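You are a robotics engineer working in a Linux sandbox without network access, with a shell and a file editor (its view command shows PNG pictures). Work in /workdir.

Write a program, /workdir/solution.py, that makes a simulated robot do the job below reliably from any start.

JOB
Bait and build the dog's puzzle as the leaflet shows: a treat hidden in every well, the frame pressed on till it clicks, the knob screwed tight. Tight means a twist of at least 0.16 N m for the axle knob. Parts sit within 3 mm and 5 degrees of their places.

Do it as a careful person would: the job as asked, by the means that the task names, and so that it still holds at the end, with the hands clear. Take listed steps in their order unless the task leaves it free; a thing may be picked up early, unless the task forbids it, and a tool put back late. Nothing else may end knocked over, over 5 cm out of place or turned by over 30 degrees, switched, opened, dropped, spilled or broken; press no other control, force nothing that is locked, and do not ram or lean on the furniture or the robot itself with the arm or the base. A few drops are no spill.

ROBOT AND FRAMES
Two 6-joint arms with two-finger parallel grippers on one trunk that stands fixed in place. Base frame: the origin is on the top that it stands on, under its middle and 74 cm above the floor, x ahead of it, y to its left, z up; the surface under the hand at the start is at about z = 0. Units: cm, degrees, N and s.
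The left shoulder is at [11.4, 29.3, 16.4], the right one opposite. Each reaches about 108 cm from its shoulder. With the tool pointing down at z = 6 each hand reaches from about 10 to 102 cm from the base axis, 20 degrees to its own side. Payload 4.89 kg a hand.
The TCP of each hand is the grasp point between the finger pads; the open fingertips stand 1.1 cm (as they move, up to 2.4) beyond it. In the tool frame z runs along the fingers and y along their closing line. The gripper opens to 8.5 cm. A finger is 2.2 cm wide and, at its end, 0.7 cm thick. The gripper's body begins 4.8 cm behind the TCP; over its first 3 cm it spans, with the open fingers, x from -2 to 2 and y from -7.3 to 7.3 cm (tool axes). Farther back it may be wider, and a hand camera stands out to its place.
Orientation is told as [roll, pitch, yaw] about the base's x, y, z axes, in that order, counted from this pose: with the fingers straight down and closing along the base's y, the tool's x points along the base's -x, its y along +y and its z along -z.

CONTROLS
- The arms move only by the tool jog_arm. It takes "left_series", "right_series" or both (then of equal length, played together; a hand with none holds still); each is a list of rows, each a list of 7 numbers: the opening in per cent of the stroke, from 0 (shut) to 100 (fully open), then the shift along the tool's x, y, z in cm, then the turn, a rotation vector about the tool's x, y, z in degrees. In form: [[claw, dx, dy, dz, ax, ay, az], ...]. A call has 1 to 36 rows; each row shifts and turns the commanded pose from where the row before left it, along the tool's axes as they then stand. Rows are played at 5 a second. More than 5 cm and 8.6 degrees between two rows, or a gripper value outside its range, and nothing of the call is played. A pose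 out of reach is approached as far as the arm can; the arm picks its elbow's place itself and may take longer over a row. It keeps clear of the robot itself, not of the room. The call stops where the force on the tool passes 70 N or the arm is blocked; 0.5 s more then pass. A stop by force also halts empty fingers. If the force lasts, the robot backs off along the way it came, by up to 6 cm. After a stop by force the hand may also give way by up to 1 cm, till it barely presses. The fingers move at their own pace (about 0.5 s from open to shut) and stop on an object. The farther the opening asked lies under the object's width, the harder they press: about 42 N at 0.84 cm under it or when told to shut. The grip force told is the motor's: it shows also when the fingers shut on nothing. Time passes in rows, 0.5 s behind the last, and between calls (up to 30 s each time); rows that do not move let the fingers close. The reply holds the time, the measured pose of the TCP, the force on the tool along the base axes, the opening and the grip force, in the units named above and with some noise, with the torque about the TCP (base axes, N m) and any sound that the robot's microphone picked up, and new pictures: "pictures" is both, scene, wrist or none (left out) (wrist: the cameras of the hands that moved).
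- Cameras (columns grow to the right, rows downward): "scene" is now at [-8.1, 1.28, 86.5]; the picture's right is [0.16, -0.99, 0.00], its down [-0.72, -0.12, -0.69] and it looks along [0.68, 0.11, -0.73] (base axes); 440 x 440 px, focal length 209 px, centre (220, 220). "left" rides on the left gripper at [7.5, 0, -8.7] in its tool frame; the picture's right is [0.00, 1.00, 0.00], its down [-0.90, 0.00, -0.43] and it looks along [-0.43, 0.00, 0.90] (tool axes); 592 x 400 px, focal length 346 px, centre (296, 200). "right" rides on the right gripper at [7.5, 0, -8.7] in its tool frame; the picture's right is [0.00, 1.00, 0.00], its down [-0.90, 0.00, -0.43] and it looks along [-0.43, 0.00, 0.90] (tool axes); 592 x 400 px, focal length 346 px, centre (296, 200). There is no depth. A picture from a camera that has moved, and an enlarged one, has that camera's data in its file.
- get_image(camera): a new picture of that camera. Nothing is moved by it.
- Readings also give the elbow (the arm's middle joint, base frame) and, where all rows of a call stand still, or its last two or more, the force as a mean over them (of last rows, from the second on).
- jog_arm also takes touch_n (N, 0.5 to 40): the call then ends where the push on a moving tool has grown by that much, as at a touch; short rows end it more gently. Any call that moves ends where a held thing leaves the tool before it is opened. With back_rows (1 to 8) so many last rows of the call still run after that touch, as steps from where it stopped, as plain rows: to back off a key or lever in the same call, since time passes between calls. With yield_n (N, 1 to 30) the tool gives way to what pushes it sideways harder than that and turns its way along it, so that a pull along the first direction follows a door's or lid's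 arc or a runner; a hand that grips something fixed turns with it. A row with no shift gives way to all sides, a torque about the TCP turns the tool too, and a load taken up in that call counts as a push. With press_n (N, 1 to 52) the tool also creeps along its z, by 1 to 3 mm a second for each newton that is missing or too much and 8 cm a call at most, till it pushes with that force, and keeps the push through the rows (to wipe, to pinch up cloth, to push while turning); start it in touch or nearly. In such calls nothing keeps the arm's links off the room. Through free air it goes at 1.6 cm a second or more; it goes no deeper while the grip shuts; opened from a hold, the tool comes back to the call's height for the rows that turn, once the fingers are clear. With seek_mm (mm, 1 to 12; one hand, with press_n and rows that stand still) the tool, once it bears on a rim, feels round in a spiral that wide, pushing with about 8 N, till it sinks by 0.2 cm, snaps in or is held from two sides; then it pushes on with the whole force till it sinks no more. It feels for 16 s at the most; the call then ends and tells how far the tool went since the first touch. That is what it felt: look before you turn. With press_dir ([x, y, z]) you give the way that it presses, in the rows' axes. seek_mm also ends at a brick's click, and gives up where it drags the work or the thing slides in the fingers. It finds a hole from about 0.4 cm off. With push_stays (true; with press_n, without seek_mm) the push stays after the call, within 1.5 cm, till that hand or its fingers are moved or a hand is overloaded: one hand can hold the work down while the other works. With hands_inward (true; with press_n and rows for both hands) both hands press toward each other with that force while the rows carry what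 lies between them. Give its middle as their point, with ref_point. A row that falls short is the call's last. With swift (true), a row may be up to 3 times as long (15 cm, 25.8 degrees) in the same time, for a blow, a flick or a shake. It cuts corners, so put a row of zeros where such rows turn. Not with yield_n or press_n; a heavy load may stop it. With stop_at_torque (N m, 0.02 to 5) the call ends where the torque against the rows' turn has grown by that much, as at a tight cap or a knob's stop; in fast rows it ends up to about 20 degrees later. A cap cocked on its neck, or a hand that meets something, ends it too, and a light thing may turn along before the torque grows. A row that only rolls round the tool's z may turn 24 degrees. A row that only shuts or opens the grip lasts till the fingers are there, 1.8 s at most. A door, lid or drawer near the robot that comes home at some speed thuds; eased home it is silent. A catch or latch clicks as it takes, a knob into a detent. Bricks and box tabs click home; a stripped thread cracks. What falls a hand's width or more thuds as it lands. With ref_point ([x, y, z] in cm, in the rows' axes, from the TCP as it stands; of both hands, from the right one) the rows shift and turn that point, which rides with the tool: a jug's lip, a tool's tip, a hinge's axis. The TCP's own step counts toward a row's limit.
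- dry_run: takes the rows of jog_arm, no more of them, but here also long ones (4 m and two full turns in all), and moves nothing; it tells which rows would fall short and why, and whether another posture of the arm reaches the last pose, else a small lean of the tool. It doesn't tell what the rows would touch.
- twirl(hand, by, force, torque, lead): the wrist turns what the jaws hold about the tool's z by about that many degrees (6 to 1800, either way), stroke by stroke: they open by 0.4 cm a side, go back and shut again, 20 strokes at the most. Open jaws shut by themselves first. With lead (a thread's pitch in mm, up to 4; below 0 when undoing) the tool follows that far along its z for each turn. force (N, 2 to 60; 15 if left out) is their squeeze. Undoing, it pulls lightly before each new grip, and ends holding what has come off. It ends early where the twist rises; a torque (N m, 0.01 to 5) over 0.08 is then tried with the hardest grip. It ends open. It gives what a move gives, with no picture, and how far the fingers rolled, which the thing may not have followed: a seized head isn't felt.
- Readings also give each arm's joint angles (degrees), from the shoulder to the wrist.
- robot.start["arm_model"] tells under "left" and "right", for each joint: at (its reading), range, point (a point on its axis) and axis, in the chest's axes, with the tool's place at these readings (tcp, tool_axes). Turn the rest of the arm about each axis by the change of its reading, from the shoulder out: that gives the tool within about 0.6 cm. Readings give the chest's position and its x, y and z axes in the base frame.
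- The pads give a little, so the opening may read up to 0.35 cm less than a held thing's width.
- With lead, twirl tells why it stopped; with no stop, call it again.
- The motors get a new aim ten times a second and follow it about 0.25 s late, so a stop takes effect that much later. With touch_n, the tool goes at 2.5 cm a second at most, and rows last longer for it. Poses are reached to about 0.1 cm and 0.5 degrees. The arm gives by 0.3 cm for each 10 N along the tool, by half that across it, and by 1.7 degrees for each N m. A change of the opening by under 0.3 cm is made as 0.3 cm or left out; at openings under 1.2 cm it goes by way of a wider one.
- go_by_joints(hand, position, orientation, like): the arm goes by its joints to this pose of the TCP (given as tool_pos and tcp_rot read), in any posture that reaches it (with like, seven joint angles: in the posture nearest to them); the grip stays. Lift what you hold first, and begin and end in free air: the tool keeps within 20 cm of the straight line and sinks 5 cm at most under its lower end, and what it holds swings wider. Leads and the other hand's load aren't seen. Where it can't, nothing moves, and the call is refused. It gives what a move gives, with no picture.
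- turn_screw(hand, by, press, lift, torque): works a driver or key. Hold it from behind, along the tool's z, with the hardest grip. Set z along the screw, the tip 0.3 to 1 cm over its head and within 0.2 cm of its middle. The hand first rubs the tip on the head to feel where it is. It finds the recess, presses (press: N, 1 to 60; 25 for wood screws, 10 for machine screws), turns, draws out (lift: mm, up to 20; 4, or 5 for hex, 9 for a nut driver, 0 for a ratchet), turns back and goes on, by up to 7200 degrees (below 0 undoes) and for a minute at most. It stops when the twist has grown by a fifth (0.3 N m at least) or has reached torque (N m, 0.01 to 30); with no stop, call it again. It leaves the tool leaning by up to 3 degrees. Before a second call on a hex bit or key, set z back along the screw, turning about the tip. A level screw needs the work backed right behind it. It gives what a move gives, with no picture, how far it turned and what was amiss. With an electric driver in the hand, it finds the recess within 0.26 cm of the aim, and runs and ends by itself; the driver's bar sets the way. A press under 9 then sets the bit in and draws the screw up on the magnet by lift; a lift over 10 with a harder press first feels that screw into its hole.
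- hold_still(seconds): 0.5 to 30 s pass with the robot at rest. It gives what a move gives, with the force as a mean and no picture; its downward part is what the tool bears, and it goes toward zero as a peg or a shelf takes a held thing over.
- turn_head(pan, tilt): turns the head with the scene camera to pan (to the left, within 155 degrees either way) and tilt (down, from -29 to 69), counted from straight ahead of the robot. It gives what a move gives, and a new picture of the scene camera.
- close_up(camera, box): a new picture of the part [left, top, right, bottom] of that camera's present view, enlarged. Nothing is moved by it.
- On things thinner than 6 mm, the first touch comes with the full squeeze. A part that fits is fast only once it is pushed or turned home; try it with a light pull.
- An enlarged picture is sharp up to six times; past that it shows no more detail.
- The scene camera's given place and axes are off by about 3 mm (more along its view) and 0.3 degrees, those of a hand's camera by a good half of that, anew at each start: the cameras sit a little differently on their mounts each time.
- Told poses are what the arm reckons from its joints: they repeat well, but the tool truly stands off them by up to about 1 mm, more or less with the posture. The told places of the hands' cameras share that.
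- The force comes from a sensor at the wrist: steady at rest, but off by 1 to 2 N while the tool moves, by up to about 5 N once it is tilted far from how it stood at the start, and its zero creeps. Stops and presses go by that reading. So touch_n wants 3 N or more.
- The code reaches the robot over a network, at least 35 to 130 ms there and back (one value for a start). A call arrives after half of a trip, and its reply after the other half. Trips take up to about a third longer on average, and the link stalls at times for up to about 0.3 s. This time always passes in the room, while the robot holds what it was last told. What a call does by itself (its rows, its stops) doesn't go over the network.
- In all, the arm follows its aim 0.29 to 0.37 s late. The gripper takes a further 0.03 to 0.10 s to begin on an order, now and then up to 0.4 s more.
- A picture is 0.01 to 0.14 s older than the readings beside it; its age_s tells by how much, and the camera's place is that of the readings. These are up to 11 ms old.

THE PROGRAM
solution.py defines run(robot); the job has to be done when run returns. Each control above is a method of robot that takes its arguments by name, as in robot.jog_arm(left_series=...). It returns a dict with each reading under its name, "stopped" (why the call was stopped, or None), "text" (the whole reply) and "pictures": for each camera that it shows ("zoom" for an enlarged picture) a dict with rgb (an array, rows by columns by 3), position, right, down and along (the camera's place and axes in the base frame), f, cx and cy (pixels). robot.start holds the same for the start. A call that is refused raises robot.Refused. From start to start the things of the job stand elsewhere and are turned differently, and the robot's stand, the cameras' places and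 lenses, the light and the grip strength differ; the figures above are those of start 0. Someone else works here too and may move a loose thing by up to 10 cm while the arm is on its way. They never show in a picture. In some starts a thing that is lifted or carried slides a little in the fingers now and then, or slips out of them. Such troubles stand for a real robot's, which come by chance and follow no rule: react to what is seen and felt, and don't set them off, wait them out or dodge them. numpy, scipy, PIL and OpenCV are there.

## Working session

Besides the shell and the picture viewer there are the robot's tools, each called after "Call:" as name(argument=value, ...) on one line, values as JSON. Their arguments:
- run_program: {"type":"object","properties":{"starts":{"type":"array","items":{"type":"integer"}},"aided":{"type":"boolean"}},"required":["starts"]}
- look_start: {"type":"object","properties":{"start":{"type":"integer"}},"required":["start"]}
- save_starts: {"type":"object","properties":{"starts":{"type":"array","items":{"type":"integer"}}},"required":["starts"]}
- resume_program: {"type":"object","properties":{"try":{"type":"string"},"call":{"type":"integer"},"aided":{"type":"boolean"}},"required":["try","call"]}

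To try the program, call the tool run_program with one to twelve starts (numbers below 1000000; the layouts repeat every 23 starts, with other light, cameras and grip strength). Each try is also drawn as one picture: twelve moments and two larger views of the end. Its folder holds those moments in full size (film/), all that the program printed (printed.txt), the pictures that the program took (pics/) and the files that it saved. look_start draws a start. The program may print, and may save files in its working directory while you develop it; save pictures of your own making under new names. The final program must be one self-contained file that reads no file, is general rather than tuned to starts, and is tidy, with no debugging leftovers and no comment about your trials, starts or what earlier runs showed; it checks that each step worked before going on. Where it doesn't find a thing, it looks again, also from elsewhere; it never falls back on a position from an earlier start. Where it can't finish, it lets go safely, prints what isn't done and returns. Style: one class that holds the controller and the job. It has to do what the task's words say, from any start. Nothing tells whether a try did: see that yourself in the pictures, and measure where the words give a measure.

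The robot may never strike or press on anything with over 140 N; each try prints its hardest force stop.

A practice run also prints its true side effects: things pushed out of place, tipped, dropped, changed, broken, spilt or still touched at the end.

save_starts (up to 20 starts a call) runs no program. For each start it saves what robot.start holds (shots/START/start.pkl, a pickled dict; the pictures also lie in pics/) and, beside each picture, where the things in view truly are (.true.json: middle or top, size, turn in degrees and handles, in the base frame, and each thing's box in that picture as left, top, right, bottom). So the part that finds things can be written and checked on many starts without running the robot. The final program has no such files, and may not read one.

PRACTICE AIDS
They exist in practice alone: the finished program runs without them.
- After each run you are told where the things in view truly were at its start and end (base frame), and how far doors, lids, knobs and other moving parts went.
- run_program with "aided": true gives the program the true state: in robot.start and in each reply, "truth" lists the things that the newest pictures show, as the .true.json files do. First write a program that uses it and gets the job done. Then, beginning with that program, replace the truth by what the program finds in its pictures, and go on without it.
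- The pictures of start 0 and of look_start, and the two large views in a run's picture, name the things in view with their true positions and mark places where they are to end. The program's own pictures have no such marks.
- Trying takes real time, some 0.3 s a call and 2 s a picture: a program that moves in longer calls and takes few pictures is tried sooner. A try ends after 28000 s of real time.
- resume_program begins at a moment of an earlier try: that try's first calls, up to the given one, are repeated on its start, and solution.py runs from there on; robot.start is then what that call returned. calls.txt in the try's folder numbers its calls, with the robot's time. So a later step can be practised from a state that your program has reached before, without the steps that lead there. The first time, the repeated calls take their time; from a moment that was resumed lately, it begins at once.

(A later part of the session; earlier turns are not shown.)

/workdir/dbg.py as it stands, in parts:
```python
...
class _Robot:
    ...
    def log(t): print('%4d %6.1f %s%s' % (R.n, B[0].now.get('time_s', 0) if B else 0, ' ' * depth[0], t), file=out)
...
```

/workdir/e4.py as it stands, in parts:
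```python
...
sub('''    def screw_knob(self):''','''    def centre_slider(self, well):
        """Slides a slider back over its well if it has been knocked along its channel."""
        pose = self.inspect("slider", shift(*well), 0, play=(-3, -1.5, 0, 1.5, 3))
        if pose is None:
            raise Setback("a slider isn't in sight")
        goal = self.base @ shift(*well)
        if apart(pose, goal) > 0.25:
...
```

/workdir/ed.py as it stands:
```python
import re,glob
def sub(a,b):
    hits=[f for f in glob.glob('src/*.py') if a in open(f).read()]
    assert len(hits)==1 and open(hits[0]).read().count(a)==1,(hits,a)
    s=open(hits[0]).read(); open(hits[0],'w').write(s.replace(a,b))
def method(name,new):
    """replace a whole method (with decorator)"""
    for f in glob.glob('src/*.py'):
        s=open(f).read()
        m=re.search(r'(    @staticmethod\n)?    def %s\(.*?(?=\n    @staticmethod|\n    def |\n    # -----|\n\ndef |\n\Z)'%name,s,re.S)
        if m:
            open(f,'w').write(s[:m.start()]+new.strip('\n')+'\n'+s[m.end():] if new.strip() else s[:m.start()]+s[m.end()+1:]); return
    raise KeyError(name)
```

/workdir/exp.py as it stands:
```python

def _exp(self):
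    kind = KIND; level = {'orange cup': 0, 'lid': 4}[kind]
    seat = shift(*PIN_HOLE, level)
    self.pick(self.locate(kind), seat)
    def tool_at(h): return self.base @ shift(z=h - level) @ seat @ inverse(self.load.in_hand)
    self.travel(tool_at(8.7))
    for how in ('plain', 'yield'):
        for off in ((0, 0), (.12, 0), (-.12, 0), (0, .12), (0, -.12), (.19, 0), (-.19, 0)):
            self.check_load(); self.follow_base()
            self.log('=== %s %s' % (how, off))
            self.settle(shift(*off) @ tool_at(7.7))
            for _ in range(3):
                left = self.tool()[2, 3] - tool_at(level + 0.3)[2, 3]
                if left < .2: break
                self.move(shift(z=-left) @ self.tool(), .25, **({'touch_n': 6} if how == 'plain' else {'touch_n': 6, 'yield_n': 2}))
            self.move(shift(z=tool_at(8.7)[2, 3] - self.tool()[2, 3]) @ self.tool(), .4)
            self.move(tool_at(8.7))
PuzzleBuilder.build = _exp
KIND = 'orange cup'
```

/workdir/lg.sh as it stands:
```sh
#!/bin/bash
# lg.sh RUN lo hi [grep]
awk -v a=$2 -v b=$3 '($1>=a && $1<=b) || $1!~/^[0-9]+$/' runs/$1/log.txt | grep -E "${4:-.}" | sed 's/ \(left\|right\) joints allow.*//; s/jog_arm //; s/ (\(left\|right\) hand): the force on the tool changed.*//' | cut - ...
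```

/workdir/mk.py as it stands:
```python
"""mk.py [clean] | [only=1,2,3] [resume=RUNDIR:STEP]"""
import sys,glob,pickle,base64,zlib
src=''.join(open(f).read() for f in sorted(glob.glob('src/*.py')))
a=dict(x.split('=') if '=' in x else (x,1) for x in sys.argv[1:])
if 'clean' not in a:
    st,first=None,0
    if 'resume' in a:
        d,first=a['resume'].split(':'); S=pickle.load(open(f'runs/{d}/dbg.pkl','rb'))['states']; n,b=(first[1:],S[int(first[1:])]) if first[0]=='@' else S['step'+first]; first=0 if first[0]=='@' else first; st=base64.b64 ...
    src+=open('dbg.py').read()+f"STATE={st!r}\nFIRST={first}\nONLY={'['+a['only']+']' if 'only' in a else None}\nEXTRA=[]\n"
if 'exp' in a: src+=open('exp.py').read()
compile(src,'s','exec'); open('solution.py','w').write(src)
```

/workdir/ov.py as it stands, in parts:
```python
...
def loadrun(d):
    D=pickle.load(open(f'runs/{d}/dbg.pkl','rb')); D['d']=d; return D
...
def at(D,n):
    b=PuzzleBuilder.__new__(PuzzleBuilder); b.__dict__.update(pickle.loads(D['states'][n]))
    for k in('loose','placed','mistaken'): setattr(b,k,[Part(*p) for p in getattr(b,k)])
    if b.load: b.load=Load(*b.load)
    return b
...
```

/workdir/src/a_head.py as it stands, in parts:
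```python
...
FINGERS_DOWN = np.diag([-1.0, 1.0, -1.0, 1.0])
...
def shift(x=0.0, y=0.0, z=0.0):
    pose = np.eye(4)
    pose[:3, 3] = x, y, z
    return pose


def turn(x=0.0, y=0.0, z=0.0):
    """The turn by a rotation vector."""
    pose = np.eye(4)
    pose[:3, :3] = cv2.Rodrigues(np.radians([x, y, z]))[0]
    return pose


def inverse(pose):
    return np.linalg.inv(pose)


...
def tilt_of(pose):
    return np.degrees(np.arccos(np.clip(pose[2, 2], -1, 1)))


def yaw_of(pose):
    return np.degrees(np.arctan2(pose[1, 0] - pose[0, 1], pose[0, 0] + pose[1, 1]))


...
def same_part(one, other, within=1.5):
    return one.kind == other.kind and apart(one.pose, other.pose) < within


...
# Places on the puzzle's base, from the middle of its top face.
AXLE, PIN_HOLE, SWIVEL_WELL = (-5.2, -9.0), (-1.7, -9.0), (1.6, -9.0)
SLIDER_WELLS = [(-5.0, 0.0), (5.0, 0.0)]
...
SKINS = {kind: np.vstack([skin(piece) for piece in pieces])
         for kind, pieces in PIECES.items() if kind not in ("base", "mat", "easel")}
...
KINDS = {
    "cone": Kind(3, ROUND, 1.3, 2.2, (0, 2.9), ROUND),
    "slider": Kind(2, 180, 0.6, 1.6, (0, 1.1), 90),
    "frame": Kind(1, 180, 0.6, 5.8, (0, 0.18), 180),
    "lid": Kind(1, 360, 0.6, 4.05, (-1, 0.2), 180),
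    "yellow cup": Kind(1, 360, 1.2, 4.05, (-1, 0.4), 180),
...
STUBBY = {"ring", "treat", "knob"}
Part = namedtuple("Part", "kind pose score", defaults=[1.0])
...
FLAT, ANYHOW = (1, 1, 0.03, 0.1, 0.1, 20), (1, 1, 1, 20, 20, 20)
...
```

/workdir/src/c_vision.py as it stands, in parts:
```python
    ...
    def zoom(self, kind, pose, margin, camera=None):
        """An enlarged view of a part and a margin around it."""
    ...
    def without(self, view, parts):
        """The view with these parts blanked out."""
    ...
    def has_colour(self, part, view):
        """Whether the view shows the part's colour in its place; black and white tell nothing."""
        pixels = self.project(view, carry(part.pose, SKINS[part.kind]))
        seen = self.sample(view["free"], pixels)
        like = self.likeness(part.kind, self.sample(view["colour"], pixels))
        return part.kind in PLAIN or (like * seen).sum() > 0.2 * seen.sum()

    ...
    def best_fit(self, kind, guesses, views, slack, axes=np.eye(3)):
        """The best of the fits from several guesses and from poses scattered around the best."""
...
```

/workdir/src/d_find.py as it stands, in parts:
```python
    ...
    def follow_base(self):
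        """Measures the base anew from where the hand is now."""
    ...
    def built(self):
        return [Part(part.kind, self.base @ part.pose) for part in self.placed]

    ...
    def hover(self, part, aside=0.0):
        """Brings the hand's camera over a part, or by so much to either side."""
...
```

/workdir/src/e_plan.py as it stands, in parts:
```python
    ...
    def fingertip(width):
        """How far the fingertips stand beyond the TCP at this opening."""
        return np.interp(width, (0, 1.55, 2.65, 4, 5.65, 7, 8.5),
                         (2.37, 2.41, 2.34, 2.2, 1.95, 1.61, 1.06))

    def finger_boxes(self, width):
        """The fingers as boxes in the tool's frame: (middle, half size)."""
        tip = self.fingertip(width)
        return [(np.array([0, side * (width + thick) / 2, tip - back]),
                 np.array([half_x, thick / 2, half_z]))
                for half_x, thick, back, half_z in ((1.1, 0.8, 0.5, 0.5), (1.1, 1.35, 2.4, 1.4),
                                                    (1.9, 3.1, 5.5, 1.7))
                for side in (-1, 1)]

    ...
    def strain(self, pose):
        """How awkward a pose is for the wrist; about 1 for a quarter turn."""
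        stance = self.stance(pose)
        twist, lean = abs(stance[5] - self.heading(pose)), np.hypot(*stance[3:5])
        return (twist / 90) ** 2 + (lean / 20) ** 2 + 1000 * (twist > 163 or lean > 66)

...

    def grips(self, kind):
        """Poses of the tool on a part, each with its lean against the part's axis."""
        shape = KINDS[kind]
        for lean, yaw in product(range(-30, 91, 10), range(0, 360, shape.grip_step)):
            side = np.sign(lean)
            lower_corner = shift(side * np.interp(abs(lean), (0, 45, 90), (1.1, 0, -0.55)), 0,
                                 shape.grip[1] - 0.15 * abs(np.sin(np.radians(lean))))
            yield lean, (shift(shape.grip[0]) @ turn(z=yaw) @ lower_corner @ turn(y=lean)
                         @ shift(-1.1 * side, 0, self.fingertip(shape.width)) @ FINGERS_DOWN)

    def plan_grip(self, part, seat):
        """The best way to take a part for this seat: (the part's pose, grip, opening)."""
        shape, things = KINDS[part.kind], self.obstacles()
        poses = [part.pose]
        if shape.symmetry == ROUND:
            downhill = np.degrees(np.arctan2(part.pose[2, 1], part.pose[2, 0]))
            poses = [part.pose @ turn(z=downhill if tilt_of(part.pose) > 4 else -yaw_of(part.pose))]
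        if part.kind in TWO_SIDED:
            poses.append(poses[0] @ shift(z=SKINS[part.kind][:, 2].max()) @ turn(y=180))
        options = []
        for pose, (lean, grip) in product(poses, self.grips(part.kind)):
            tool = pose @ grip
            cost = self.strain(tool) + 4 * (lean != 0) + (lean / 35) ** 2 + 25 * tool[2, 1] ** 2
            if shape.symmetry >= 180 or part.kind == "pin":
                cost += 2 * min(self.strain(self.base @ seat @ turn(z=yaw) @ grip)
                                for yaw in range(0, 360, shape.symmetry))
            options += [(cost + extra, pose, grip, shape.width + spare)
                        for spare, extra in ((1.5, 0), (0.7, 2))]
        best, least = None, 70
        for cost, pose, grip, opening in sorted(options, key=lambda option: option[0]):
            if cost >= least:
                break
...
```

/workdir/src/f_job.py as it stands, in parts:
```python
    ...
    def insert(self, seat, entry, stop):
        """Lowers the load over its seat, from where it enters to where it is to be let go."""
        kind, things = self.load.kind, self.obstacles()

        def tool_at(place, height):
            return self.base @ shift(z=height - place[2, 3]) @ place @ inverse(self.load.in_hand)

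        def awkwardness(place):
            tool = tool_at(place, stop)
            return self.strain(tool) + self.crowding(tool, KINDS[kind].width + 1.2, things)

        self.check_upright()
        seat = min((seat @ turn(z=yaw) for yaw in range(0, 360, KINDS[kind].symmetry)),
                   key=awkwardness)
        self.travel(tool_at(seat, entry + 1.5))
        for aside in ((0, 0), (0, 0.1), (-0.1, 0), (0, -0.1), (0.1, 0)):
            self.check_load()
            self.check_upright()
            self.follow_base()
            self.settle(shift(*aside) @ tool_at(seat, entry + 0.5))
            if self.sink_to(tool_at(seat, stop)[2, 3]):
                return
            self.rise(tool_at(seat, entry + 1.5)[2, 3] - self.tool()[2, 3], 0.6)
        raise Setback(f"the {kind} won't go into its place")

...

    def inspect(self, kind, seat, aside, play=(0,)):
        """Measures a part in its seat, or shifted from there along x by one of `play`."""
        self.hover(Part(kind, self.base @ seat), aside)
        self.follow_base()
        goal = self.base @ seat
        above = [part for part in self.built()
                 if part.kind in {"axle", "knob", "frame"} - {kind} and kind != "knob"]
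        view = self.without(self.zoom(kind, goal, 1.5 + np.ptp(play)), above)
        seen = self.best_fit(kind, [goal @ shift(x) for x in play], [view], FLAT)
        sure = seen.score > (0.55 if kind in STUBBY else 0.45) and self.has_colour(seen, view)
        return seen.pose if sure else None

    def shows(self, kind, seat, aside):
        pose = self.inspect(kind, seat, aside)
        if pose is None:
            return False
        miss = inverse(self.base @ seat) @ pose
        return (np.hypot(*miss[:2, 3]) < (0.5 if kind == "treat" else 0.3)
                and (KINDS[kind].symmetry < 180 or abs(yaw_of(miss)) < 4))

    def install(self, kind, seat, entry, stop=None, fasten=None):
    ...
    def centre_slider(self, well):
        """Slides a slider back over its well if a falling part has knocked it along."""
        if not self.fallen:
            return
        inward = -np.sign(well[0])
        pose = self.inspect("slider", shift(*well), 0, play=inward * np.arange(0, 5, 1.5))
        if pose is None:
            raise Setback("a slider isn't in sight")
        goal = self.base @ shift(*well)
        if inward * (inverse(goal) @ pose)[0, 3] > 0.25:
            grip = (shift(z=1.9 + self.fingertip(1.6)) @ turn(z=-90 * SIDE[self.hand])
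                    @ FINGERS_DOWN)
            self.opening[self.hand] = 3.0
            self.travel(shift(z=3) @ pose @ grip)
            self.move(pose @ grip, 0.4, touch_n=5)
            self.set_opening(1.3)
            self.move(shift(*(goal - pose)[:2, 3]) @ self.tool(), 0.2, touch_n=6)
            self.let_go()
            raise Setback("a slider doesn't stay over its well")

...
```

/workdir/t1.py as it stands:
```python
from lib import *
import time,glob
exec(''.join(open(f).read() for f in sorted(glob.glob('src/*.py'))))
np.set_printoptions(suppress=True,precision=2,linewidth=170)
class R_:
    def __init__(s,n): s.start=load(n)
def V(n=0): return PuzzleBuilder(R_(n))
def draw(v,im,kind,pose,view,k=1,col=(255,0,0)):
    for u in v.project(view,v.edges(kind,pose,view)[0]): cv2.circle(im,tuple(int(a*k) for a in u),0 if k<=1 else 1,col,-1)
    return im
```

```bash
cd /workdir && for r in 018_start33 018_start37 018_start40 018_start24 018_start44; do echo "=== $r"; W=175 ./lg.sh $r 540 1000 "STEP|check_load|settle|yield_n|lay_down" | awk '/STEP 1[246] /{on=1} /STEP 1[3578]/{on=0} on' | sed "s/{'touch_n': 6, 'yield_n': 2}//; s/the tool .*//; s/stopped in row/ST/; s/check_load() -> None//"; done | cut -c1-165 | head -150
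```

```text
=== 018_start33
 540  633.1 === STEP 12 the orange cup
 568  666.5   in hand <0.96 -0.01 -2.60 y0.1 t0.6> w4.07 g42.3
 574  674.8  settle(<47.30 -1.05 13.46 y0.1 t0.6>) -> None (-0.03 0.03 -0.01)(-0.24 -0.17 -0.19)
 575  674.8  *  pos[47.25, -0.97, 10.7] rot[0.6, -0.4, 0.3] F[0.0, 0.6, -0.3] T[-0.06, 0.0, 0.0] w4.05 g39.1 ST 16
 576  678.5  *  pos[47.17, -0.93, 10.12] rot[0.6, -0.4, 0.3] F[-0.7, 1.2, 1.3] T[-0.16, 0.08, 0.0] w4.05 g39.3 ST 6
 577  680.2  *  pos[47.17, -0.93, 10.11] rot[0.6, -0.5, 0.3] F[-0.4, 1.2, 1.6] T[-0.15, -0.01, 0.0] w4.05 g39.3 ST 3
 580  684.7   in hand <1.15 -0.02 -2.57 y0.1 t6.8> w4.05 g39.4
 585  691.5  settle(<46.87 -0.95 13.29 y0.1 t6.8>) -> None (0.01 -0.01 0.06)(0.03 -0.11 0.08)
 586  691.5  *  pos[46.94, -0.98, 6.36] rot[0.3, -6.9, 0.0] F[1.0, -0.2, -0.1] T[0.04, 0.16, 0.0] w4.05 g38.9 
 587  699.4  *  pos[46.96, -0.94, 5.8] rot[0.4, -6.9, 0.0] F[0.5, 0.9, 0.0] T[-0.16, 0.07, -0.02] w4.05 g39.5 
 635  756.0 === STEP 14 the yellow cup
 656  780.0   in hand <1.09 -0.02 -2.68 y-0.2 t0.2> w4.05 g38.6
 662  788.4  settle(<47.21 -1.03 13.59 y0.4 t0.1>) -> None (-0.06 0.05 -0.03)(-0.22 0.06 -0.04)
 663  788.4  *  pos[47.23, -0.99, 7.87] rot[0.1, 0.2, 0.4] F[0.0, 0.5, 2.5] T[-0.1, 0.12, 0.02] w4.05 g38.2 
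 710  850.1 === STEP 16 the lid
 731  874.2   in hand <1.03 0.00 -2.56 y-0.1 t0.1> w4.07 g36.7
 737  882.6  settle(<47.27 -1.03 13.49 y0.3 t0.1>) -> None (-0.06 0.02 -0.05)(0.36 0.11 -0.06)
 738  882.6  *  pos[47.29, -0.96, 9.73] rot[-0.3, 0.2, 0.4] F[0.3, 0.7, 0.6] T[-0.08, 0.03, 0.0] w4.07 g36.8 
=== 018_start37
 639  753.2 === STEP 12 the orange cup
 667  793.5   in hand <-0.97 0.00 -2.71 y-180.0 t0.0> w4.05 g41.3
 673  802.1  settle(<47.37 -1.03 13.61 y-179.7 t0.1>) -> None (0.01 0.05 0.03)(0.02 -0.07 0.00)
 674  802.1  *  pos[47.21, -1.02, 9.33] rot[-0.2, 0.1, -179.7] F[0.4, 0.7, -0.3] T[0.02, -0.06, -0.01] w4.05 g41.1 ST 24
 675  807.5  *  pos[47.22, -1.01, 9.25] rot[-0.1, -0.1, -179.7] F[0.1, 0.7, -1.5] T[0.01, -0.09, -0.02] w4.05 g40.7 ST 4
 678  812.3   in hand <-0.94 -0.00 -2.69 y180.0 t2.8> w4.05 g41.7
 684  820.8  settle(<47.25 -0.96 13.54 y-179.6 t2.8>) -> None (-0.03 0.00 0.02)(0.13 -0.03 -0.03)
 685  820.8  *  pos[47.18, -0.97, 6.33] rot[-0.2, 2.7, -179.6] F[0.3, 0.1, 0.4] T[0.01, 0.07, -0.02] w4.05 g41.1 
 686  828.7  *  pos[47.2, -0.97, 5.71] rot[-0.1, 2.8, -179.6] F[0.0, -0.4, 0.5] T[0.04, -0.01, -0.01] w4.05 g41.0 
 763  922.8 === STEP 14 the yellow cup
 784  947.3   in hand <1.17 0.01 -2.86 y-0.1 t1.3> w4.05 g43.7
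 790  955.7  settle(<47.21 -1.02 13.82 y0.3 t1.3>) -> None (0.03 0.05 -0.02)(0.15 -0.08 0.26)
 791  955.7  *  pos[47.12, -0.97, 11.51] rot[0.0, 1.2, 0.0] F[-0.1, -0.2, 0.3] T[0.06, -0.01, -0.02] w4.05 g44.5 ST 15
 792  959.2  *  pos[47.09, -0.95, 10.35] rot[0.0, 1.3, 0.0] F[0.5, 0.5, 2.5] T[0.0, 0.04, -0.01] w4.05 g43.6 ST 9
 793  961.4  *  pos[47.08, -0.95, 10.34] rot[0.0, 1.2, 0.0] F[0.2, 0.3, 1.5] T[0.02, -0.02, 0.0] w4.05 g43.8 ST 3
 796  966.0   in hand <1.38 -0.05 -2.87 y-1.5 t4.5> w4.05 g43.7
 802  974.5  settle(<46.75 -0.91 13.69 y1.7 t4.5>) -> None (-0.04 0.02 0.02)(0.05 -0.03 -0.07)
 803  974.5  *  pos[46.76, -0.89, 10.29] rot[0.0, -4.8, 1.8] F[0.0, -0.4, 1.4] T[0.08, -0.03, -0.01] w4.05 g43.9 ST 20
 804  979.0  *  pos[46.8, -0.9, 10.28] rot[0.0, -4.8, 1.8] F[0.0, -0.5, 2.1] T[0.03, -0.06, -0.04] w4.05 g43.5 ST 4
 807  983.6   check_load !! the yellow cup lies badly in the fingers
 807  983.6 STEP !! Setback('the yellow cup lies badly in the fingers')
 814  995.9 lay_down() -> None 
 814  995.9 === STEP 14 the yellow cup
 833 1018.2   in hand <1.17 0.03 -2.69 y-0.1 t0.6> w4.05 g43.7
 839 1026.6  settle(<47.22 -1.04 13.64 y0.4 t0.5>) -> None (0.00 0.07 -0.02)(0.14 -0.00 0.21)
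 840 1026.6  *  pos[47.22, -1.01, 7.84] rot[-0.3, 0.3, 0.2] F[3.3, 0.0, 1.5] T[0.01, 0.04, 0.0] w4.05 g43.2 
=== 018_start40
 673  772.6 === STEP 12 the orange cup
 699  808.6   in hand <-1.08 -0.02 -2.80 y-179.9 t0.3> w4.04 g34.8
 705  817.0  settle(<47.35 -11.09 13.73 y-179.9 t0.3>) -> None (-0.00 0.02 -0.02)(0.00 -0.15 0.33)
 706  817.0  *  pos[47.25, -11.07, 10.99] rot[0.0, -0.2, 179.8] F[-0.2, 1.2, -0.1] T[-0.18, -0.03, -0.02] w4.0 g34.3 ST 16
 707  820.7  *  pos[47.18, -11.03, 10.6] rot[0.0, -0.2, 179.8] F[-0.7, 0.8, 0.2] T[-0.09, -0.07, -0.01] w4.0 g34.3 ST 5
 708  822.2  *  pos[47.18, -11.02, 10.58] rot[0.0, -0.1, 179.8] F[-0.4, 0.3, 0.5] T[-0.08, -0.11, 0.0] w4.0 g34.1 ST 3
 711  826.6   in hand <-1.00 -0.02 -2.84 y180.0 t9.8> w4.0 g34.0
 711  826.6 STEP !! Setback('the orange cup is askew in the fingers')
 718  843.3 lay_down() -> None 
 718  843.3 === STEP 12 the orange cup
 734  864.6 STEP !! Setback('the orange cup has slipped from the fingers')
 736  867.2 === STEP 12 the orange cup
 771  902.5   in hand <1.06 -0.06 -2.82 y-0.1 t0.5> w4.08 g36.5
 777  910.9  settle(<47.30 -11.03 13.74 y0.3 t0.4>) -> None (-0.02 0.06 0.01)(0.36 0.18 0.39)
 778  910.9  *  pos[47.32, -11.02, 6.63] rot[-0.4, 0.6, -0.1] F[-0.1, 0.8, -0.2] T[-0.11, -0.01, 0.0] w4.08 g36.1 
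 779  918.8  *  pos[47.3, -11.06, 6.02] rot[-0.5, 0.5, -0.2] F[0.0, 1.3, 1.6] T[-0.17, -0.08, -0.01] w4.08 g36.0 
=== 018_start24
 648  743.1 === STEP 12 the orange cup
 669  769.6   in hand <-0.99 -0.02 -2.80 y-179.9 t0.5> w4.08 g35.2
 675  777.7  settle(<47.41 -6.13 13.69 y-179.9 t0.5>) -> None (0.01 -0.04 0.08)(-0.04 -0.16 0.02)
 676  777.7  *  pos[47.34, -6.07, 6.48] rot[-0.1, 0.3, -179.9] F[0.4, 0.5, -0.4] T[-0.09, 0.07, 0.02] w4.08 g35.1 
 677  785.5  *  pos[47.35, -6.06, 5.93] rot[0.0, 0.5, -179.9] F[0.2, 0.8, 2.5] T[-0.15, 0.0, 0.02] w4.08 g34.6 
 725  842.7 === STEP 14 the yellow cup
 746  866.7   in hand <1.07 -0.02 -2.68 y-0.2 t0.6> w4.04 g38.3
 752  874.7  settle(<47.28 -6.12 13.63 y0.5 t0.6>) -> None (-0.01 0.01 -0.01)(0.06 0.19 -0.04)
 753  874.7  *  pos[47.28, -6.09, 7.89] rot[0.3, 0.7, 0.5] F[0.5, 0.1, -0.2] T[-0.03, 0.01, 0.01] w4.04 g38.1 
 767  891.5 STEP !! Setback("the yellow cup doesn't sit in its place")
 767  891.5 === STEP 14 the yellow cup
 802  919.3   in hand <1.01 -0.06 -2.63 y-0.3 t0.5> w4.08 g39.4
 808  927.4  settle(<47.32 -6.09 13.54 y0.5 t0.5>) -> None (0.02 -0.01 -0.01)(0.23 0.13 -0.29)
 809  927.4  *  pos[47.37, -6.04, 7.82] rot[0.0, 0.4, 0.8] F[3.1, 0.0, 0.0] T[-0.02, 0.04, 0.01] w4.08 g39.9 
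 869 1002.0 === STEP 16 the lid
 890 1026.2   in hand <0.97 -0.03 -2.57 y-0.1 t0.3> w4.08 g38.3
 896 1035.0  settle(<47.34 -6.09 13.50 y0.4 t0.3>) -> None (0.02 -0.03 0.00)(-0.17 -0.14 0.23)
 897 1035.0  *  pos[47.38, -6.11, 9.88] rot[0.4, -0.4, 0.2] F[0.8, 0.3, -1.0] T[-0.04, 0.11, 0.02] w4.08 g38.4 
=== 018_start44
 595  645.8 === STEP 12 the orange cup
 623  679.9   in hand <1.18 -0.02 -2.65 y-0.1 t0.7> w4.06 g35.8
 629  688.1  settle(<47.15 -1.05 13.58 y0.1 t0.6>) -> None (0.04 0.04 0.07)(0.01 0.07 -0.16)
 630  688.1  *  pos[47.14, -1.02, 6.37] rot[0.0, 0.6, 0.3] F[1.5, 1.5, -0.2] T[-0.19, 0.12, 0.0] w4.06 g36.3 
 631  696.0  *  pos[47.15, -1.02, 5.83] rot[0.1, 0.5, 0.3] F[0.2, 0.8, 0.4] T[-0.12, -0.02, 0.01] w4.06 g35.5 
 679  751.6 === STEP 14 the yellow cup
 687  761.1 STEP !! Setback('there is no room to take the yellow cup')
 687  761.1 === STEP 14 the yellow cup
 693  765.5 STEP !! Setback('there is no room to take the yellow cup')
 693  765.5 === STEP 14 the yellow cup
 699  769.9 STEP !! Setback('there is no room to take the yellow cup')
 699  769.9 === STEP 14 the yellow cup
 705  774.5 STEP !! Setback('there is no room to take the yellow cup')
 705  774.5 === STEP 14 the yellow cup
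 711  778.9 STEP !! Setback('there is no room to take the yellow cup')
 711  778.9 === STEP 14 the yellow cup
 717  783.2 STEP !! Setback('there is no room to take the yellow cup')
 717  783.2 === STEP 14 the yellow cup
 723  787.6 STEP !! Setback('there is no room to take the yellow cup')
 723  787.6 === STEP 14 the yellow cup
 729  791.9 STEP !! Setback('there is no room to take the yellow cup')
```

```bash
cd /workdir && for r in 015_start2 016_start4; do echo "=== $r"; W=175 ./lg.sh $r 0 1000 "===|check_load|settle|touch_n': 6" | sed "s/{'touch_n': 6, 'yield_n': 2}/Y/; s/{'touch_n': 6}/P/; s/the tool .*//; s/stopped in row/ST/; s/check_load() -> None//; s/ T\[[^]]*\]//; s/ w4.* g[0-9.]*//; s/-> None.*//"; done | cut -c12-120 | head -150
```

```text
rt2
  in hand <1.10 0.03 -2.74 y-0.3 t0.5>
 === yield (0.12, 0)
 settle(<47.41 -11.05 13.62 y0.4 t0.5>) 
 * Y pos[47.37, -11.0, 6.21] rot[0.0, 0.6, 0.3] F[-0.9, 0.6, 0.5] 
  in hand <1.11 0.01 -2.75 y-0.4 t0.5>
 === yield (-0.12, 0)
 settle(<47.16 -11.05 13.63 y0.4 t0.5>) 
 * Y pos[47.27, -11.01, 11.56] rot[0.2, 0.8, 0.7] F[-0.4, 0.0, 1.0] ST 11
 * Y pos[47.3, -10.97, 6.31] rot[0.2, 0.7, 0.7] F[0.6, 0.6, 0.6] 
  in hand <1.09 -0.02 -2.77 y-0.3 t0.6>
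 === yield (0, 0.12)
 settle(<47.25 -10.93 13.63 y0.3 t0.6>) 
 * Y pos[47.28, -10.97, 6.14] rot[0.0, -0.7, 0.4] F[-0.5, 0.5, 0.7] 
  in hand <1.12 0.02 -2.76 y-0.4 t0.4>
 === yield (0, -0.12)
 settle(<47.22 -11.17 13.61 y0.4 t0.4>) 
 * Y pos[47.28, -11.05, 6.06] rot[0.2, -0.4, 0.1] F[-0.6, 0.7, 1.1] 
  in hand <1.11 0.02 -2.78 y-0.3 t0.5>
 === yield (0.19, 0)
 settle(<47.40 -11.06 13.64 y0.3 t0.5>) 
 * Y pos[47.33, -10.97, 6.19] rot[0.4, -0.4, 0.4] F[-0.6, 0.7, 0.6] 
  in hand <1.08 0.02 -2.75 y-0.4 t0.4>
 === yield (-0.19, 0)
 settle(<47.04 -11.05 13.63 y0.4 t0.4>) 
 * Y pos[47.04, -10.97, 11.64] rot[0.4, -0.3, 0.3] F[-0.6, 1.2, -0.1] ST 11
 * Y pos[47.1, -10.99, 11.54] rot[0.4, -0.3, 0.3] F[0.1, 1.3, 0.7] ST 3
 * Y pos[46.98, -10.95, 10.16] rot[0.4, -0.2, 0.3] F[-0.4, 0.8, 0.2] ST 8
 * Y pos[46.86, -10.93, 10.05] rot[0.4, -0.3, 0.3] F[0.0, 0.6, 0.2] ST 3
  check_load !! the orange cup lies badly in the fingers
eck_load(); self.follow_base()
ution.py", line 1026, in check_load
rt4
  in hand <-3.37 0.01 -3.00 y179.7 t0.1> w3.48 g31.9
 === plain (0, 0)
 settle(<40.05 3.90 13.90 y-179.5 t0.1>) 
 * P pos[40.03, 3.95, 6.44] rot[0.0, -0.2, -179.3] F[-1.8, 4.2, 0.9] w3.48 g31.9 
  in hand <-3.34 0.00 -3.03 y179.8 t0.1> w3.48 g32.3
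 === plain (0.12, 0)
 settle(<40.21 3.90 13.93 y-179.6 t0.1>) 
 * P pos[40.03, 3.97, 10.17] rot[0.1, -0.4, -179.7] F[-3.0, 3.4, -1.5] w3.48 g31.4 ST 17
 * P pos[40.02, 3.97, 9.88] rot[-0.1, -0.1, -179.7] F[-3.7, 3.0, -1.9] w3.48 g31.9 ST 4
 * P pos[40.02, 3.98, 9.83] rot[0.0, 0.0, -179.7] F[-4.1, -0.1, 0.0] w3.48 g32.3 ST 3
  in hand <-3.33 -0.03 -3.11 y179.9 t2.3> w3.48 g31.6
 === plain (-0.12, 0)
 settle(<39.87 3.88 13.88 y-179.6 t2.3>) 
 * P pos[39.94, 3.96, 6.41] rot[0.2, 2.3, -179.6] F[-0.2, 0.9, 0.2] w3.48 g31.7 
  in hand <-3.36 -0.02 -3.14 y179.8 t2.5> w3.48 g31.6
 === plain (0, 0.12)
 settle(<39.99 4.00 13.89 y-179.6 t2.5>) 
 * P pos[39.98, 3.98, 6.41] rot[0.2, 2.3, -179.4] F[-0.4, 0.5, -0.4] w3.48 g31.7 
  in hand <-3.33 -0.00 -3.14 y179.8 t2.8> w3.48 g31.6
 === plain (0, -0.12)
 settle(<39.99 3.75 13.87 y-179.5 t2.8>) 
 * P pos[40.0, 3.77, 11.88] rot[0.4, 2.9, -179.3] F[-0.2, 0.3, 0.2] w3.48 g31.5 ST 10
 * P pos[40.01, 3.77, 11.83] rot[0.4, 2.9, -179.3] F[-0.5, 0.5, -0.7] w3.48 g31.6 ST 3
 * P pos[39.96, 3.8, 11.78] rot[0.3, 2.9, -179.3] F[0.5, 1.4, 0.5] w3.48 g31.3 ST 3
  in hand <-3.20 -0.00 -3.38 y179.9 t8.3> w3.48 g31.8
 === plain (0.19, 0)
 settle(<40.00 3.88 13.78 y-179.6 t8.3>) 
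 * P pos[39.95, 3.84, 11.69] rot[0.5, 8.3, -179.3] F[-1.0, 0.3, -1.0] w3.48 g31.8 ST 11
 * P pos[39.89, 3.92, 11.41] rot[0.3, 8.3, -179.3] F[-1.4, 2.9, -1.3] w3.48 g31.3 ST 4
 * P pos[39.81, 3.96, 10.96] rot[0.1, 8.2, -179.3] F[-3.6, 2.0, -1.2] w3.48 g31.6 ST 5
  in hand <-3.02 -0.03 -3.73 y179.8 t18.2> w3.48 g31.3
 === plain (-0.19, 0)
ttle(shift(*off) @ tool_at(7.7))
ution.py", line 316, in settle
```

```bash
cd /workdir && cat > t24.py <<'E'
"""drift between settle goal and end of sink, per step"""
import re,glob,collections,sys,numpy as np
S=collections.defaultdict(list)
for f in sorted(sum((glob.glob(f'runs/{a}_*/log.txt') for a in sys.argv[1:]),[])):
    goal=None
    for l in open(f):
        m=re.search(r'=== STEP (-?\d+)',l)
        if m: step=int(m[1]); goal=None
        m=re.search(r'settle\(<(\S+) (\S+) (\S+) y(\S+) .*None \((\S+) (\S+)',l)
        if m: goal=[float(x) for x in m.groups()]; first=True
        m=re.search(r"yield_n.*pos\[(\S+), (\S+), (\S+)\]",l)
        if m and goal and first:
            first=False; S[step].append((float(m[1])-goal[0],float(m[2])-goal[1],'stopped' in l))
for k in sorted(S):
    a=np.array(S[k]); print(k,len(a),'mean',a.mean(0).round(3),'sd',a.std(0)[:2].round(3),'stopped:',[tuple(r[:2].round(2).tolist()) for r in a if r[2]])
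E
python3 t24.py 017 018
```

```text
0 12 mean [ 0.007 -0.009  0.   ] sd [0.024 0.026] stopped: []
1 12 mean [ 0.011 -0.003  0.   ] sd [0.039 0.032] stopped: []
2 12 mean [-0.003 -0.007  0.   ] sd [0.031 0.035] stopped: []
3 12 mean [0.013 0.005 0.   ] sd [0.029 0.043] stopped: []
4 12 mean [-0.008  0.008  0.   ] sd [0.026 0.033] stopped: []
5 12 mean [ 0.012 -0.004  0.   ] sd [0.031 0.023] stopped: []
6 12 mean [0.009 0.002 0.   ] sd [0.022 0.025] stopped: []
7 12 mean [-0.001  0.013  0.   ] sd [0.035 0.024] stopped: []
8 12 mean [0.002 0.007 0.   ] sd [0.03  0.026] stopped: []
9 11 mean [-0.003  0.001  0.   ] sd [0.025 0.016] stopped: []
10 11 mean [ 0.008 -0.013  0.   ] sd [0.026 0.028] stopped: []
11 11 mean [ 0.013 -0.016  0.   ] sd [0.025 0.038] stopped: []
12 13 mean [-0.024  0.021  0.231] sd [0.071 0.031] stopped: [(-0.05, 0.08), (-0.16, 0.01), (-0.1, 0.02)]
13 8 mean [-0.015 -0.018  0.   ] sd [0.034 0.045] stopped: []
14 10 mean [0.011 0.032 0.2  ] sd [0.045 0.019] stopped: [(-0.09, 0.05), (0.01, 0.02)]
15 6 mean [ 0.02  -0.003  0.   ] sd [0.03  0.045] stopped: []
16 6 mean [0.008 0.022 0.167] sd [0.036 0.041] stopped: [(0.01, 0.07)]
17 6 mean [0.028 0.025 0.167] sd [0.022 0.016] stopped: [(0.07, 0.03)]
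18 6 mean [0.02  0.038 0.   ] sd [0.044 0.021] stopped: []
19 6 mean [0.037 0.038 0.   ] sd [0.039 0.032] stopped: []
```

```bash
cd /workdir && python3 - <<'E'
from ed import *
sub("AXLE, PIN_HOLE, SWIVEL_WELL = (-5.2, -9.0), (-1.7, -9.0), (1.6, -9.0)","AXLE, PIN_HOLE, SWIVEL_WELL = (-5.18, -8.96), (-1.7, -8.96), (1.6, -9.0)")
sub("for aside in ((0, 0), (0, 0.1), (-0.1, 0), (0, -0.1), (0.1, 0)):","for aside in ((0, 0), (-0.08, 0), (0, 0.08), (0, -0.08), (0.08, 0)):")
E
W=260 ./lg.sh 018_start40 144 170;  W=260 ./lg.sh 017_start42 70 92; grep -h calibrate runs/018_start40/log.txt runs/017_start42/log.txt
```

```text
 144  171.7   best_fit(treat  (V144)) -> (treat <46.95 15.84 1.00 y1.3 t0.0> 0.95) 
 144  171.7  measure((treat <47.01 15.93 1.00 y-0.0 t0.0> 0.81)) -> (treat <46.95 15.84 1.00 y1.3 t0.0> 0.95) 
 144  171.7 locate(treat) -> (treat <46.95 15.84 1.00 y1.3 t0.0> 0.95)  cpu1.7
 145  171.7  plan_grip(treat) -> (<46.95 15.84 1.00 y-0.0 t0.0> <0.00 0.00 2.69 y0.0 t0.0> 4.10) 
 149  177.5  fit(treat <46.95 15.84 1.00 y-0.0 t0.0> (V149)) -> <46.97 15.82 1.00 y0.0 t0.1> 
 149  177.5  agreement(treat) -> 0.95 
 151  178.5  * {'touch_n': 5} pos[46.97, 15.9, 4.46] rot[-0.1, -0.2, -0.1] F[0.5, 0.1, -0.4] T[-0.03, 0.04, -0.01] w4.12 g0.2 stopped in row 8
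 152  181.8  pick !! something is in the way of the treat
 152  181.8 STEP !! Setback('something is in the way of the treat')
 152  181.8 === STEP 1 a treat in a cone's well
 158  186.4   best_fit(treat  (V158)) -> (treat <63.85 24.23 0.99 y2.7 t0.0> 0.96) 
 158  186.4  measure((treat <63.68 24.25 1.00 y-0.0 t0.0> 0.79)) -> (treat <63.85 24.23 0.99 y2.7 t0.0> 0.96) 
 158  186.4 locate(treat) -> (treat <63.85 24.23 0.99 y2.7 t0.0> 0.96)  cpu1.7
 159  186.4  plan_grip(treat) -> (<63.85 24.23 0.99 y-0.0 t0.0> <0.00 0.00 2.69 y0.0 t0.0> 4.10) 
 163  192.3  fit(treat <63.85 24.23 0.99 y-0.0 t0.0> (V163)) -> <63.87 24.24 0.98 y0.0 t0.0> 
 163  192.3  agreement(treat) -> 0.97 
 165  193.5  * {'touch_n': 5} pos[63.84, 24.28, 3.75] rot[0.4, 0.3, 0.4] F[0.3, -0.6, 0.5] T[0.07, 0.05, 0.0] w4.12 g0.2 
 169  201.1  close_gently(2.60) -> None [(2.56, 1.5), (2.48, 6.1)]
 170  202.6 pick(treat) -> None in hand <0.04 -0.06 -2.77 y-0.4 t0.5> w2.48 g7.3
  70   87.8   best_fit(treat  (V70)) -> (treat <50.70 15.86 1.00 y0.1 t0.0> 0.93) 
  70   87.8  measure((treat <50.65 15.92 1.00 y-0.0 t0.0> 0.82)) -> (treat <50.70 15.86 1.00 y0.1 t0.0> 0.93) 
  70   87.8 locate(treat) -> (treat <50.70 15.86 1.00 y0.1 t0.0> 0.93)  cpu1.6
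  71   87.8  plan_grip(treat) -> (<50.70 15.86 1.00 y-0.0 t0.0> <0.00 0.00 2.69 y-15.0 t0.0> 4.10) 
  75   93.0  fit(treat <50.70 15.86 1.00 y-0.0 t0.0> (V75)) -> <50.69 15.86 1.00 y0.0 t0.0> 
  75   93.0  agreement(treat) -> 0.94 
  77   94.0  * {'touch_n': 5} pos[50.62, 15.89, 4.43] rot[-0.1, 0.0, -15.2] F[0.1, 0.3, -0.3] T[0.09, 0.04, 0.0] w4.04 g0.0 stopped in row 8
  78   97.3  pick !! something is in the way of the treat
  78   97.3 STEP !! Setback('something is in the way of the treat')
  78   97.3 === STEP 0 a treat in a cone's well
  84  101.8   best_fit(treat  (V84)) -> (treat <70.92 -2.57 -0.00 y0.8 t0.0> 0.46) 
  89  106.8   best_fit(treat  (V84 V89)) -> (treat <70.90 -2.53 0.04 y-1.3 t0.0> 0.39) 
  89  106.8   best_fit(treat  (V84 V89)) -> (treat <70.59 -2.52 0.62 y0.2 t32.3> 0.78) 
  89  106.8  measure((treat <70.64 -2.42 1.00 y-0.0 t0.0> 0.66)) -> (treat <70.59 -2.52 0.62 y0.2 t32.3> 0.78)  cpu2.3
  89  106.8 locate(treat) -> (treat <70.59 -2.52 0.62 y0.2 t32.3> 0.78)  cpu3.6
  90  106.8   * dry left hand would fall short: row 2 (row 2: joint 3 at its end (1 is at the shoulder); short by 2.8 cm and 8.0 d
  91  106.8   * dry left hand would fall short: row 1 (row 1: joint 3 at its end (1 is at the shoulder); short by 3.0 cm and 7.0 d
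  92  106.8   * dry left hand would fall short: row 2 (row 2: joint 3 at its end (1 is at the shoulder); short by 3.1 cm and 11.0 
  26   31.8 calibrate() -> None (-0.11 0.04 -0.14)(0.20 0.30 -0.11)<50.03 -2.09 3.20 y0.1 t0.0>
  56   72.1 calibrate() -> None (-0.02 0.06 0.28)(0.21 0.07 -0.13)<50.04 -2.07 3.20 y0.0 t0.0>
  26   31.3 calibrate() -> None (0.23 0.21 -0.01)(0.06 0.01 -0.14)<50.03 -1.99 3.20 y0.2 t0.0>
  56   71.0 calibrate() -> None (-0.21 0.03 0.14)(0.16 -0.24 0.26)<49.99 -2.02 3.20 y0.0 t0.0>
```

```bash
cd /workdir && python3 - <<'E'
from ed import *
sub('''for half_x, thick, back, half_z in ((1.1, 0.8, 0.5, 0.5), (1.1, 1.35, 2.4, 1.4),''','''for half_x, thick, back, half_z in ((1.1, 0.9, 0.4, 0.4), (1.1, 1.55, 2.3, 1.5),''')
method('grips','''
    def grips(self, kind):
        """Poses of the tool on a part, each with how much worse it is than the usual grip."""
        shape = KINDS[kind]
        lifts = (0, 0.8) if SKINS[kind][:, 2].max() - shape.grip[1] > 1.5 else (0,)
        for lean, yaw, lift in product(range(-30, 91, 10), range(0, 360, shape.grip_step), lifts):
            side = np.sign(lean)
            lower_corner = shift(side * np.interp(abs(lean), (0, 45, 90), (1.1, 0, -0.55)), 0,
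                                 shape.grip[1] + lift - 0.15 * abs(np.sin(np.radians(lean))))
            yield (4 * (lean != 0) + (lean / 35) ** 2 + 15 * lift,
                   shift(shape.grip[0]) @ turn(z=yaw) @ lower_corner @ turn(y=lean)
                   @ shift(-1.1 * side, 0, self.fingertip(shape.width)) @ FINGERS_DOWN)
''')
sub('''        for pose, (lean, grip) in product(poses, self.grips(part.kind)):
            tool = pose @ grip
            cost = self.strain(tool) + 4 * (lean != 0) + (lean / 35) ** 2 + 25 * tool[2, 1] ** 2
''','''        for pose, (cost, grip) in product(poses, self.grips(part.kind)):
            tool = pose @ grip
            cost += self.strain(tool) + 25 * tool[2, 1] ** 2
''')
sub('''            downhill = np.degrees(np.arctan2(part.pose[2, 1], part.pose[2, 0]))
            poses = [part.pose @ turn(z=downhill if tilt_of(part.pose) > 4 else -yaw_of(part.pose))]
''','''            downhill = np.degrees(np.arctan2(part.pose[2, 1], part.pose[2, 0]))
            square = yaw_of(inverse(part.pose) @ self.mat)
            poses = [part.pose @ turn(z=downhill if tilt_of(part.pose) > 4 else square)]
''')
E
W=200 ./lg.sh 018_start24 1055 1100 | grep -v "^ *[0-9]* *[0-9.]* *\*"; grep -h "inspect(slider.*(0" -B2 runs/018_*/log.txt | grep best_fit
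python3 - <<'E'
from ov import *
for d,n in (('018_start44',687),('018_start40',144),('017_start42',70)):
    D=loadrun(d); b=at(D,n); b.reaches=lambda *a:True
    f=[f for f in D['fits'] if f[3][0]['n']==n][-1]; part=Part(f[1],f[2]); b.loose=[p for p in b.loose if not same_part(p,part)]
    pose,grip,op=b.plan_grip(part,shift(*PIN_HOLE,2)); print(d,(pose@grip)[:3,3],yaw_of(pose@grip@FINGERS_DOWN),tilt_of(grip@FINGERS_DOWN),op)
E
```

```text
1060 1405.4   fit(base <49.85 2.82 3.22 y-0.2 t0.0> (V1060)) -> <49.82 2.80 3.24 y-0.2 t0.1> 
1060 1405.4   agreement(base) -> 0.98 
1061 1405.4   best_fit(pin  (V1061)) -> (pin <48.10 -6.22 2.22 y-3.4 t0.1> 0.71) 
1061 1405.4   has_colour() -> True 
1061 1405.4  inspect(pin <-1.70 -9.00 -1.00 y0.0 t0.0> 0) -> <48.10 -6.22 2.22 y-3.4 t0.1> 
1061 1405.4 sits(pin <-1.70 -9.00 -1.00 y0.0 t0.0>) -> True 
1061 1405.4 === STEP 20 a last check of a slider
1066 1409.4  fit(base <49.82 2.80 3.24 y-0.2 t0.1> (V1066)) -> <49.87 2.85 3.21 y-0.2 t0.1> 
1066 1409.4  agreement(base) -> 0.96 
1067 1409.4  best_fit(slider  (V1067)) -> (slider <44.83 2.88 3.21 y0.5 t0.0> 0.76) 
1067 1409.4  has_colour() -> True 
1067 1409.4 inspect(slider <-5.00 0.00 0.00 y0.0 t0.0> 0) -> <44.83 2.88 3.21 y0.5 t0.0> 
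1067 1409.4 === STEP 21 a last check of a slider
1072 1413.2  fit(base <49.87 2.85 3.21 y-0.2 t0.1> (V1072)) -> <49.90 2.85 3.21 y-0.2 t0.1> 
1072 1413.2  agreement(base) -> 0.98 
1073 1413.2  best_fit(slider  (V1073)) -> (slider <54.96 2.88 3.21 y-0.5 t0.1> 0.44) 
1073 1413.2 inspect(slider <5.00 0.00 0.00 y0.0 t0.0> 0) -> None 
1073 1413.2 STEP !! Setback("a slider isn't in sight")
1073 1413.2 === STEP 21 a last check of a slider
1078 1416.5  fit(base <49.90 2.85 3.21 y-0.2 t0.1> (V1078)) -> <49.90 2.83 3.22 y-0.2 t0.1> 
1078 1416.5  agreement(base) -> 0.98 
1079 1416.5  best_fit(slider  (V1079)) -> (slider <54.96 2.88 3.22 y-0.5 t0.1> 0.45) 
1079 1416.5 inspect(slider <5.00 0.00 0.00 y0.0 t0.0> 0) -> None 
1079 1416.5 STEP !! Setback("a slider isn't in sight")
1079 1416.5 === STEP 21 a last check of a slider
1084 1419.8  fit(base <49.90 2.83 3.22 y-0.2 t0.1> (V1084)) -> <49.90 2.86 3.22 y-0.2 t0.1> 
1084 1419.8  agreement(base) -> 0.98 
1085 1419.8  best_fit(slider  (V1085)) -> (slider <54.95 2.96 3.23 y-1.6 t0.1> 0.43) 
1085 1419.8 inspect(slider <5.00 0.00 0.00 y0.0 t0.0> 0) -> None 
1085 1419.8 STEP !! Setback("a slider isn't in sight")
1085 1419.8 === STEP 21 a last check of a slider
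1090 1423.0  fit(base <49.90 2.86 3.22 y-0.2 t0.1> (V1090)) -> <49.88 2.84 3.20 y-0.2 t0.1> 
1090 1423.0  agreement(base) -> 0.98 
1091 1423.0  best_fit(slider  (V1091)) -> (slider <54.92 2.96 3.21 y0.9 t0.1> 0.43) 
1091 1423.0 inspect(slider <5.00 0.00 0.00 y0.0 t0.0> 0) -> None 
1091 1423.0 STEP !! Setback("a slider isn't in sight")
1091 1423.0 === STEP 21 a last check of a slider
1096 1426.3  fit(base <49.88 2.84 3.20 y-0.2 t0.1> (V1096)) -> <49.89 2.83 3.20 y-0.2 t0.1> 
1096 1426.3  agreement(base) -> 0.98 
1097 1426.3  best_fit(slider  (V1097)) -> (slider <54.93 2.96 3.20 y-1.6 t0.1> 0.43) 
1097 1426.3 inspect(slider <5.00 0.00 0.00 y0.0 t0.0> 0) -> None 
1097 1426.3 STEP !! Setback("a slider isn't in sight")
1097 1426.3 === STEP 21 a last check of a slider
018_start44 [ 59.47 -37.33   3.4 ] -3.3383735944837665 0.0 5.55
018_start40 [46.95 15.84  3.69] -45.0225990768886 0.0 4.1
017_start42 [50.7  15.86  3.7 ] -45.03192849857207 0.0 4.1
```

```bash
cd /workdir && python3 - <<'E'
from ed import *
method('inspect','''
    def inspect(self, kind, seat, aside, play=(0,)):
        """Measures a part in its seat, or shifted from there along x by one of `play`."""
        self.hover(Part(kind, self.base @ seat), aside)
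        self.follow_base()
        goal = self.base @ seat
        above = [part for part in self.built()
                 if part.kind in {"axle", "knob", "frame"} - {kind} and kind != "knob"]
        view = self.without(self.zoom(kind, goal, 1.5 + np.ptp(play)), above)
        seen = self.best_fit(kind, [goal @ shift(x) for x in play], [view], FLAT)
        return seen if self.has_colour(seen, view) else seen._replace(score=0.0)
''')
method('shows','''
    def shows(self, kind, seat, aside):
        _, pose, score = self.inspect(kind, seat, aside)
        miss = inverse(self.base @ seat) @ pose
        return (score > (0.55 if kind in STUBBY else 0.45)
                and np.hypot(*miss[:2, 3]) < (0.5 if kind == "treat" else 0.3)
                and (KINDS[kind].symmetry < 180 or abs(yaw_of(miss)) < 4))
''')
sub('''        """Slides a slider back over its well if a falling part has knocked it along."""
        if not self.fallen:
            return
        inward = -np.sign(well[0])
        pose = self.inspect("slider", shift(*well), 0, play=inward * np.arange(0, 5, 1.5))
        if pose is None:
''','''        """Slides a slider back over its well if it has been knocked along its channel."""
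        inward = -np.sign(well[0])
        _, pose, score = self.inspect("slider", shift(*well), 0, inward * np.arange(0, 5, 1.5))
        if score < 0.3:
''')
E
python3 mk.py
```

```text
(no output)
```

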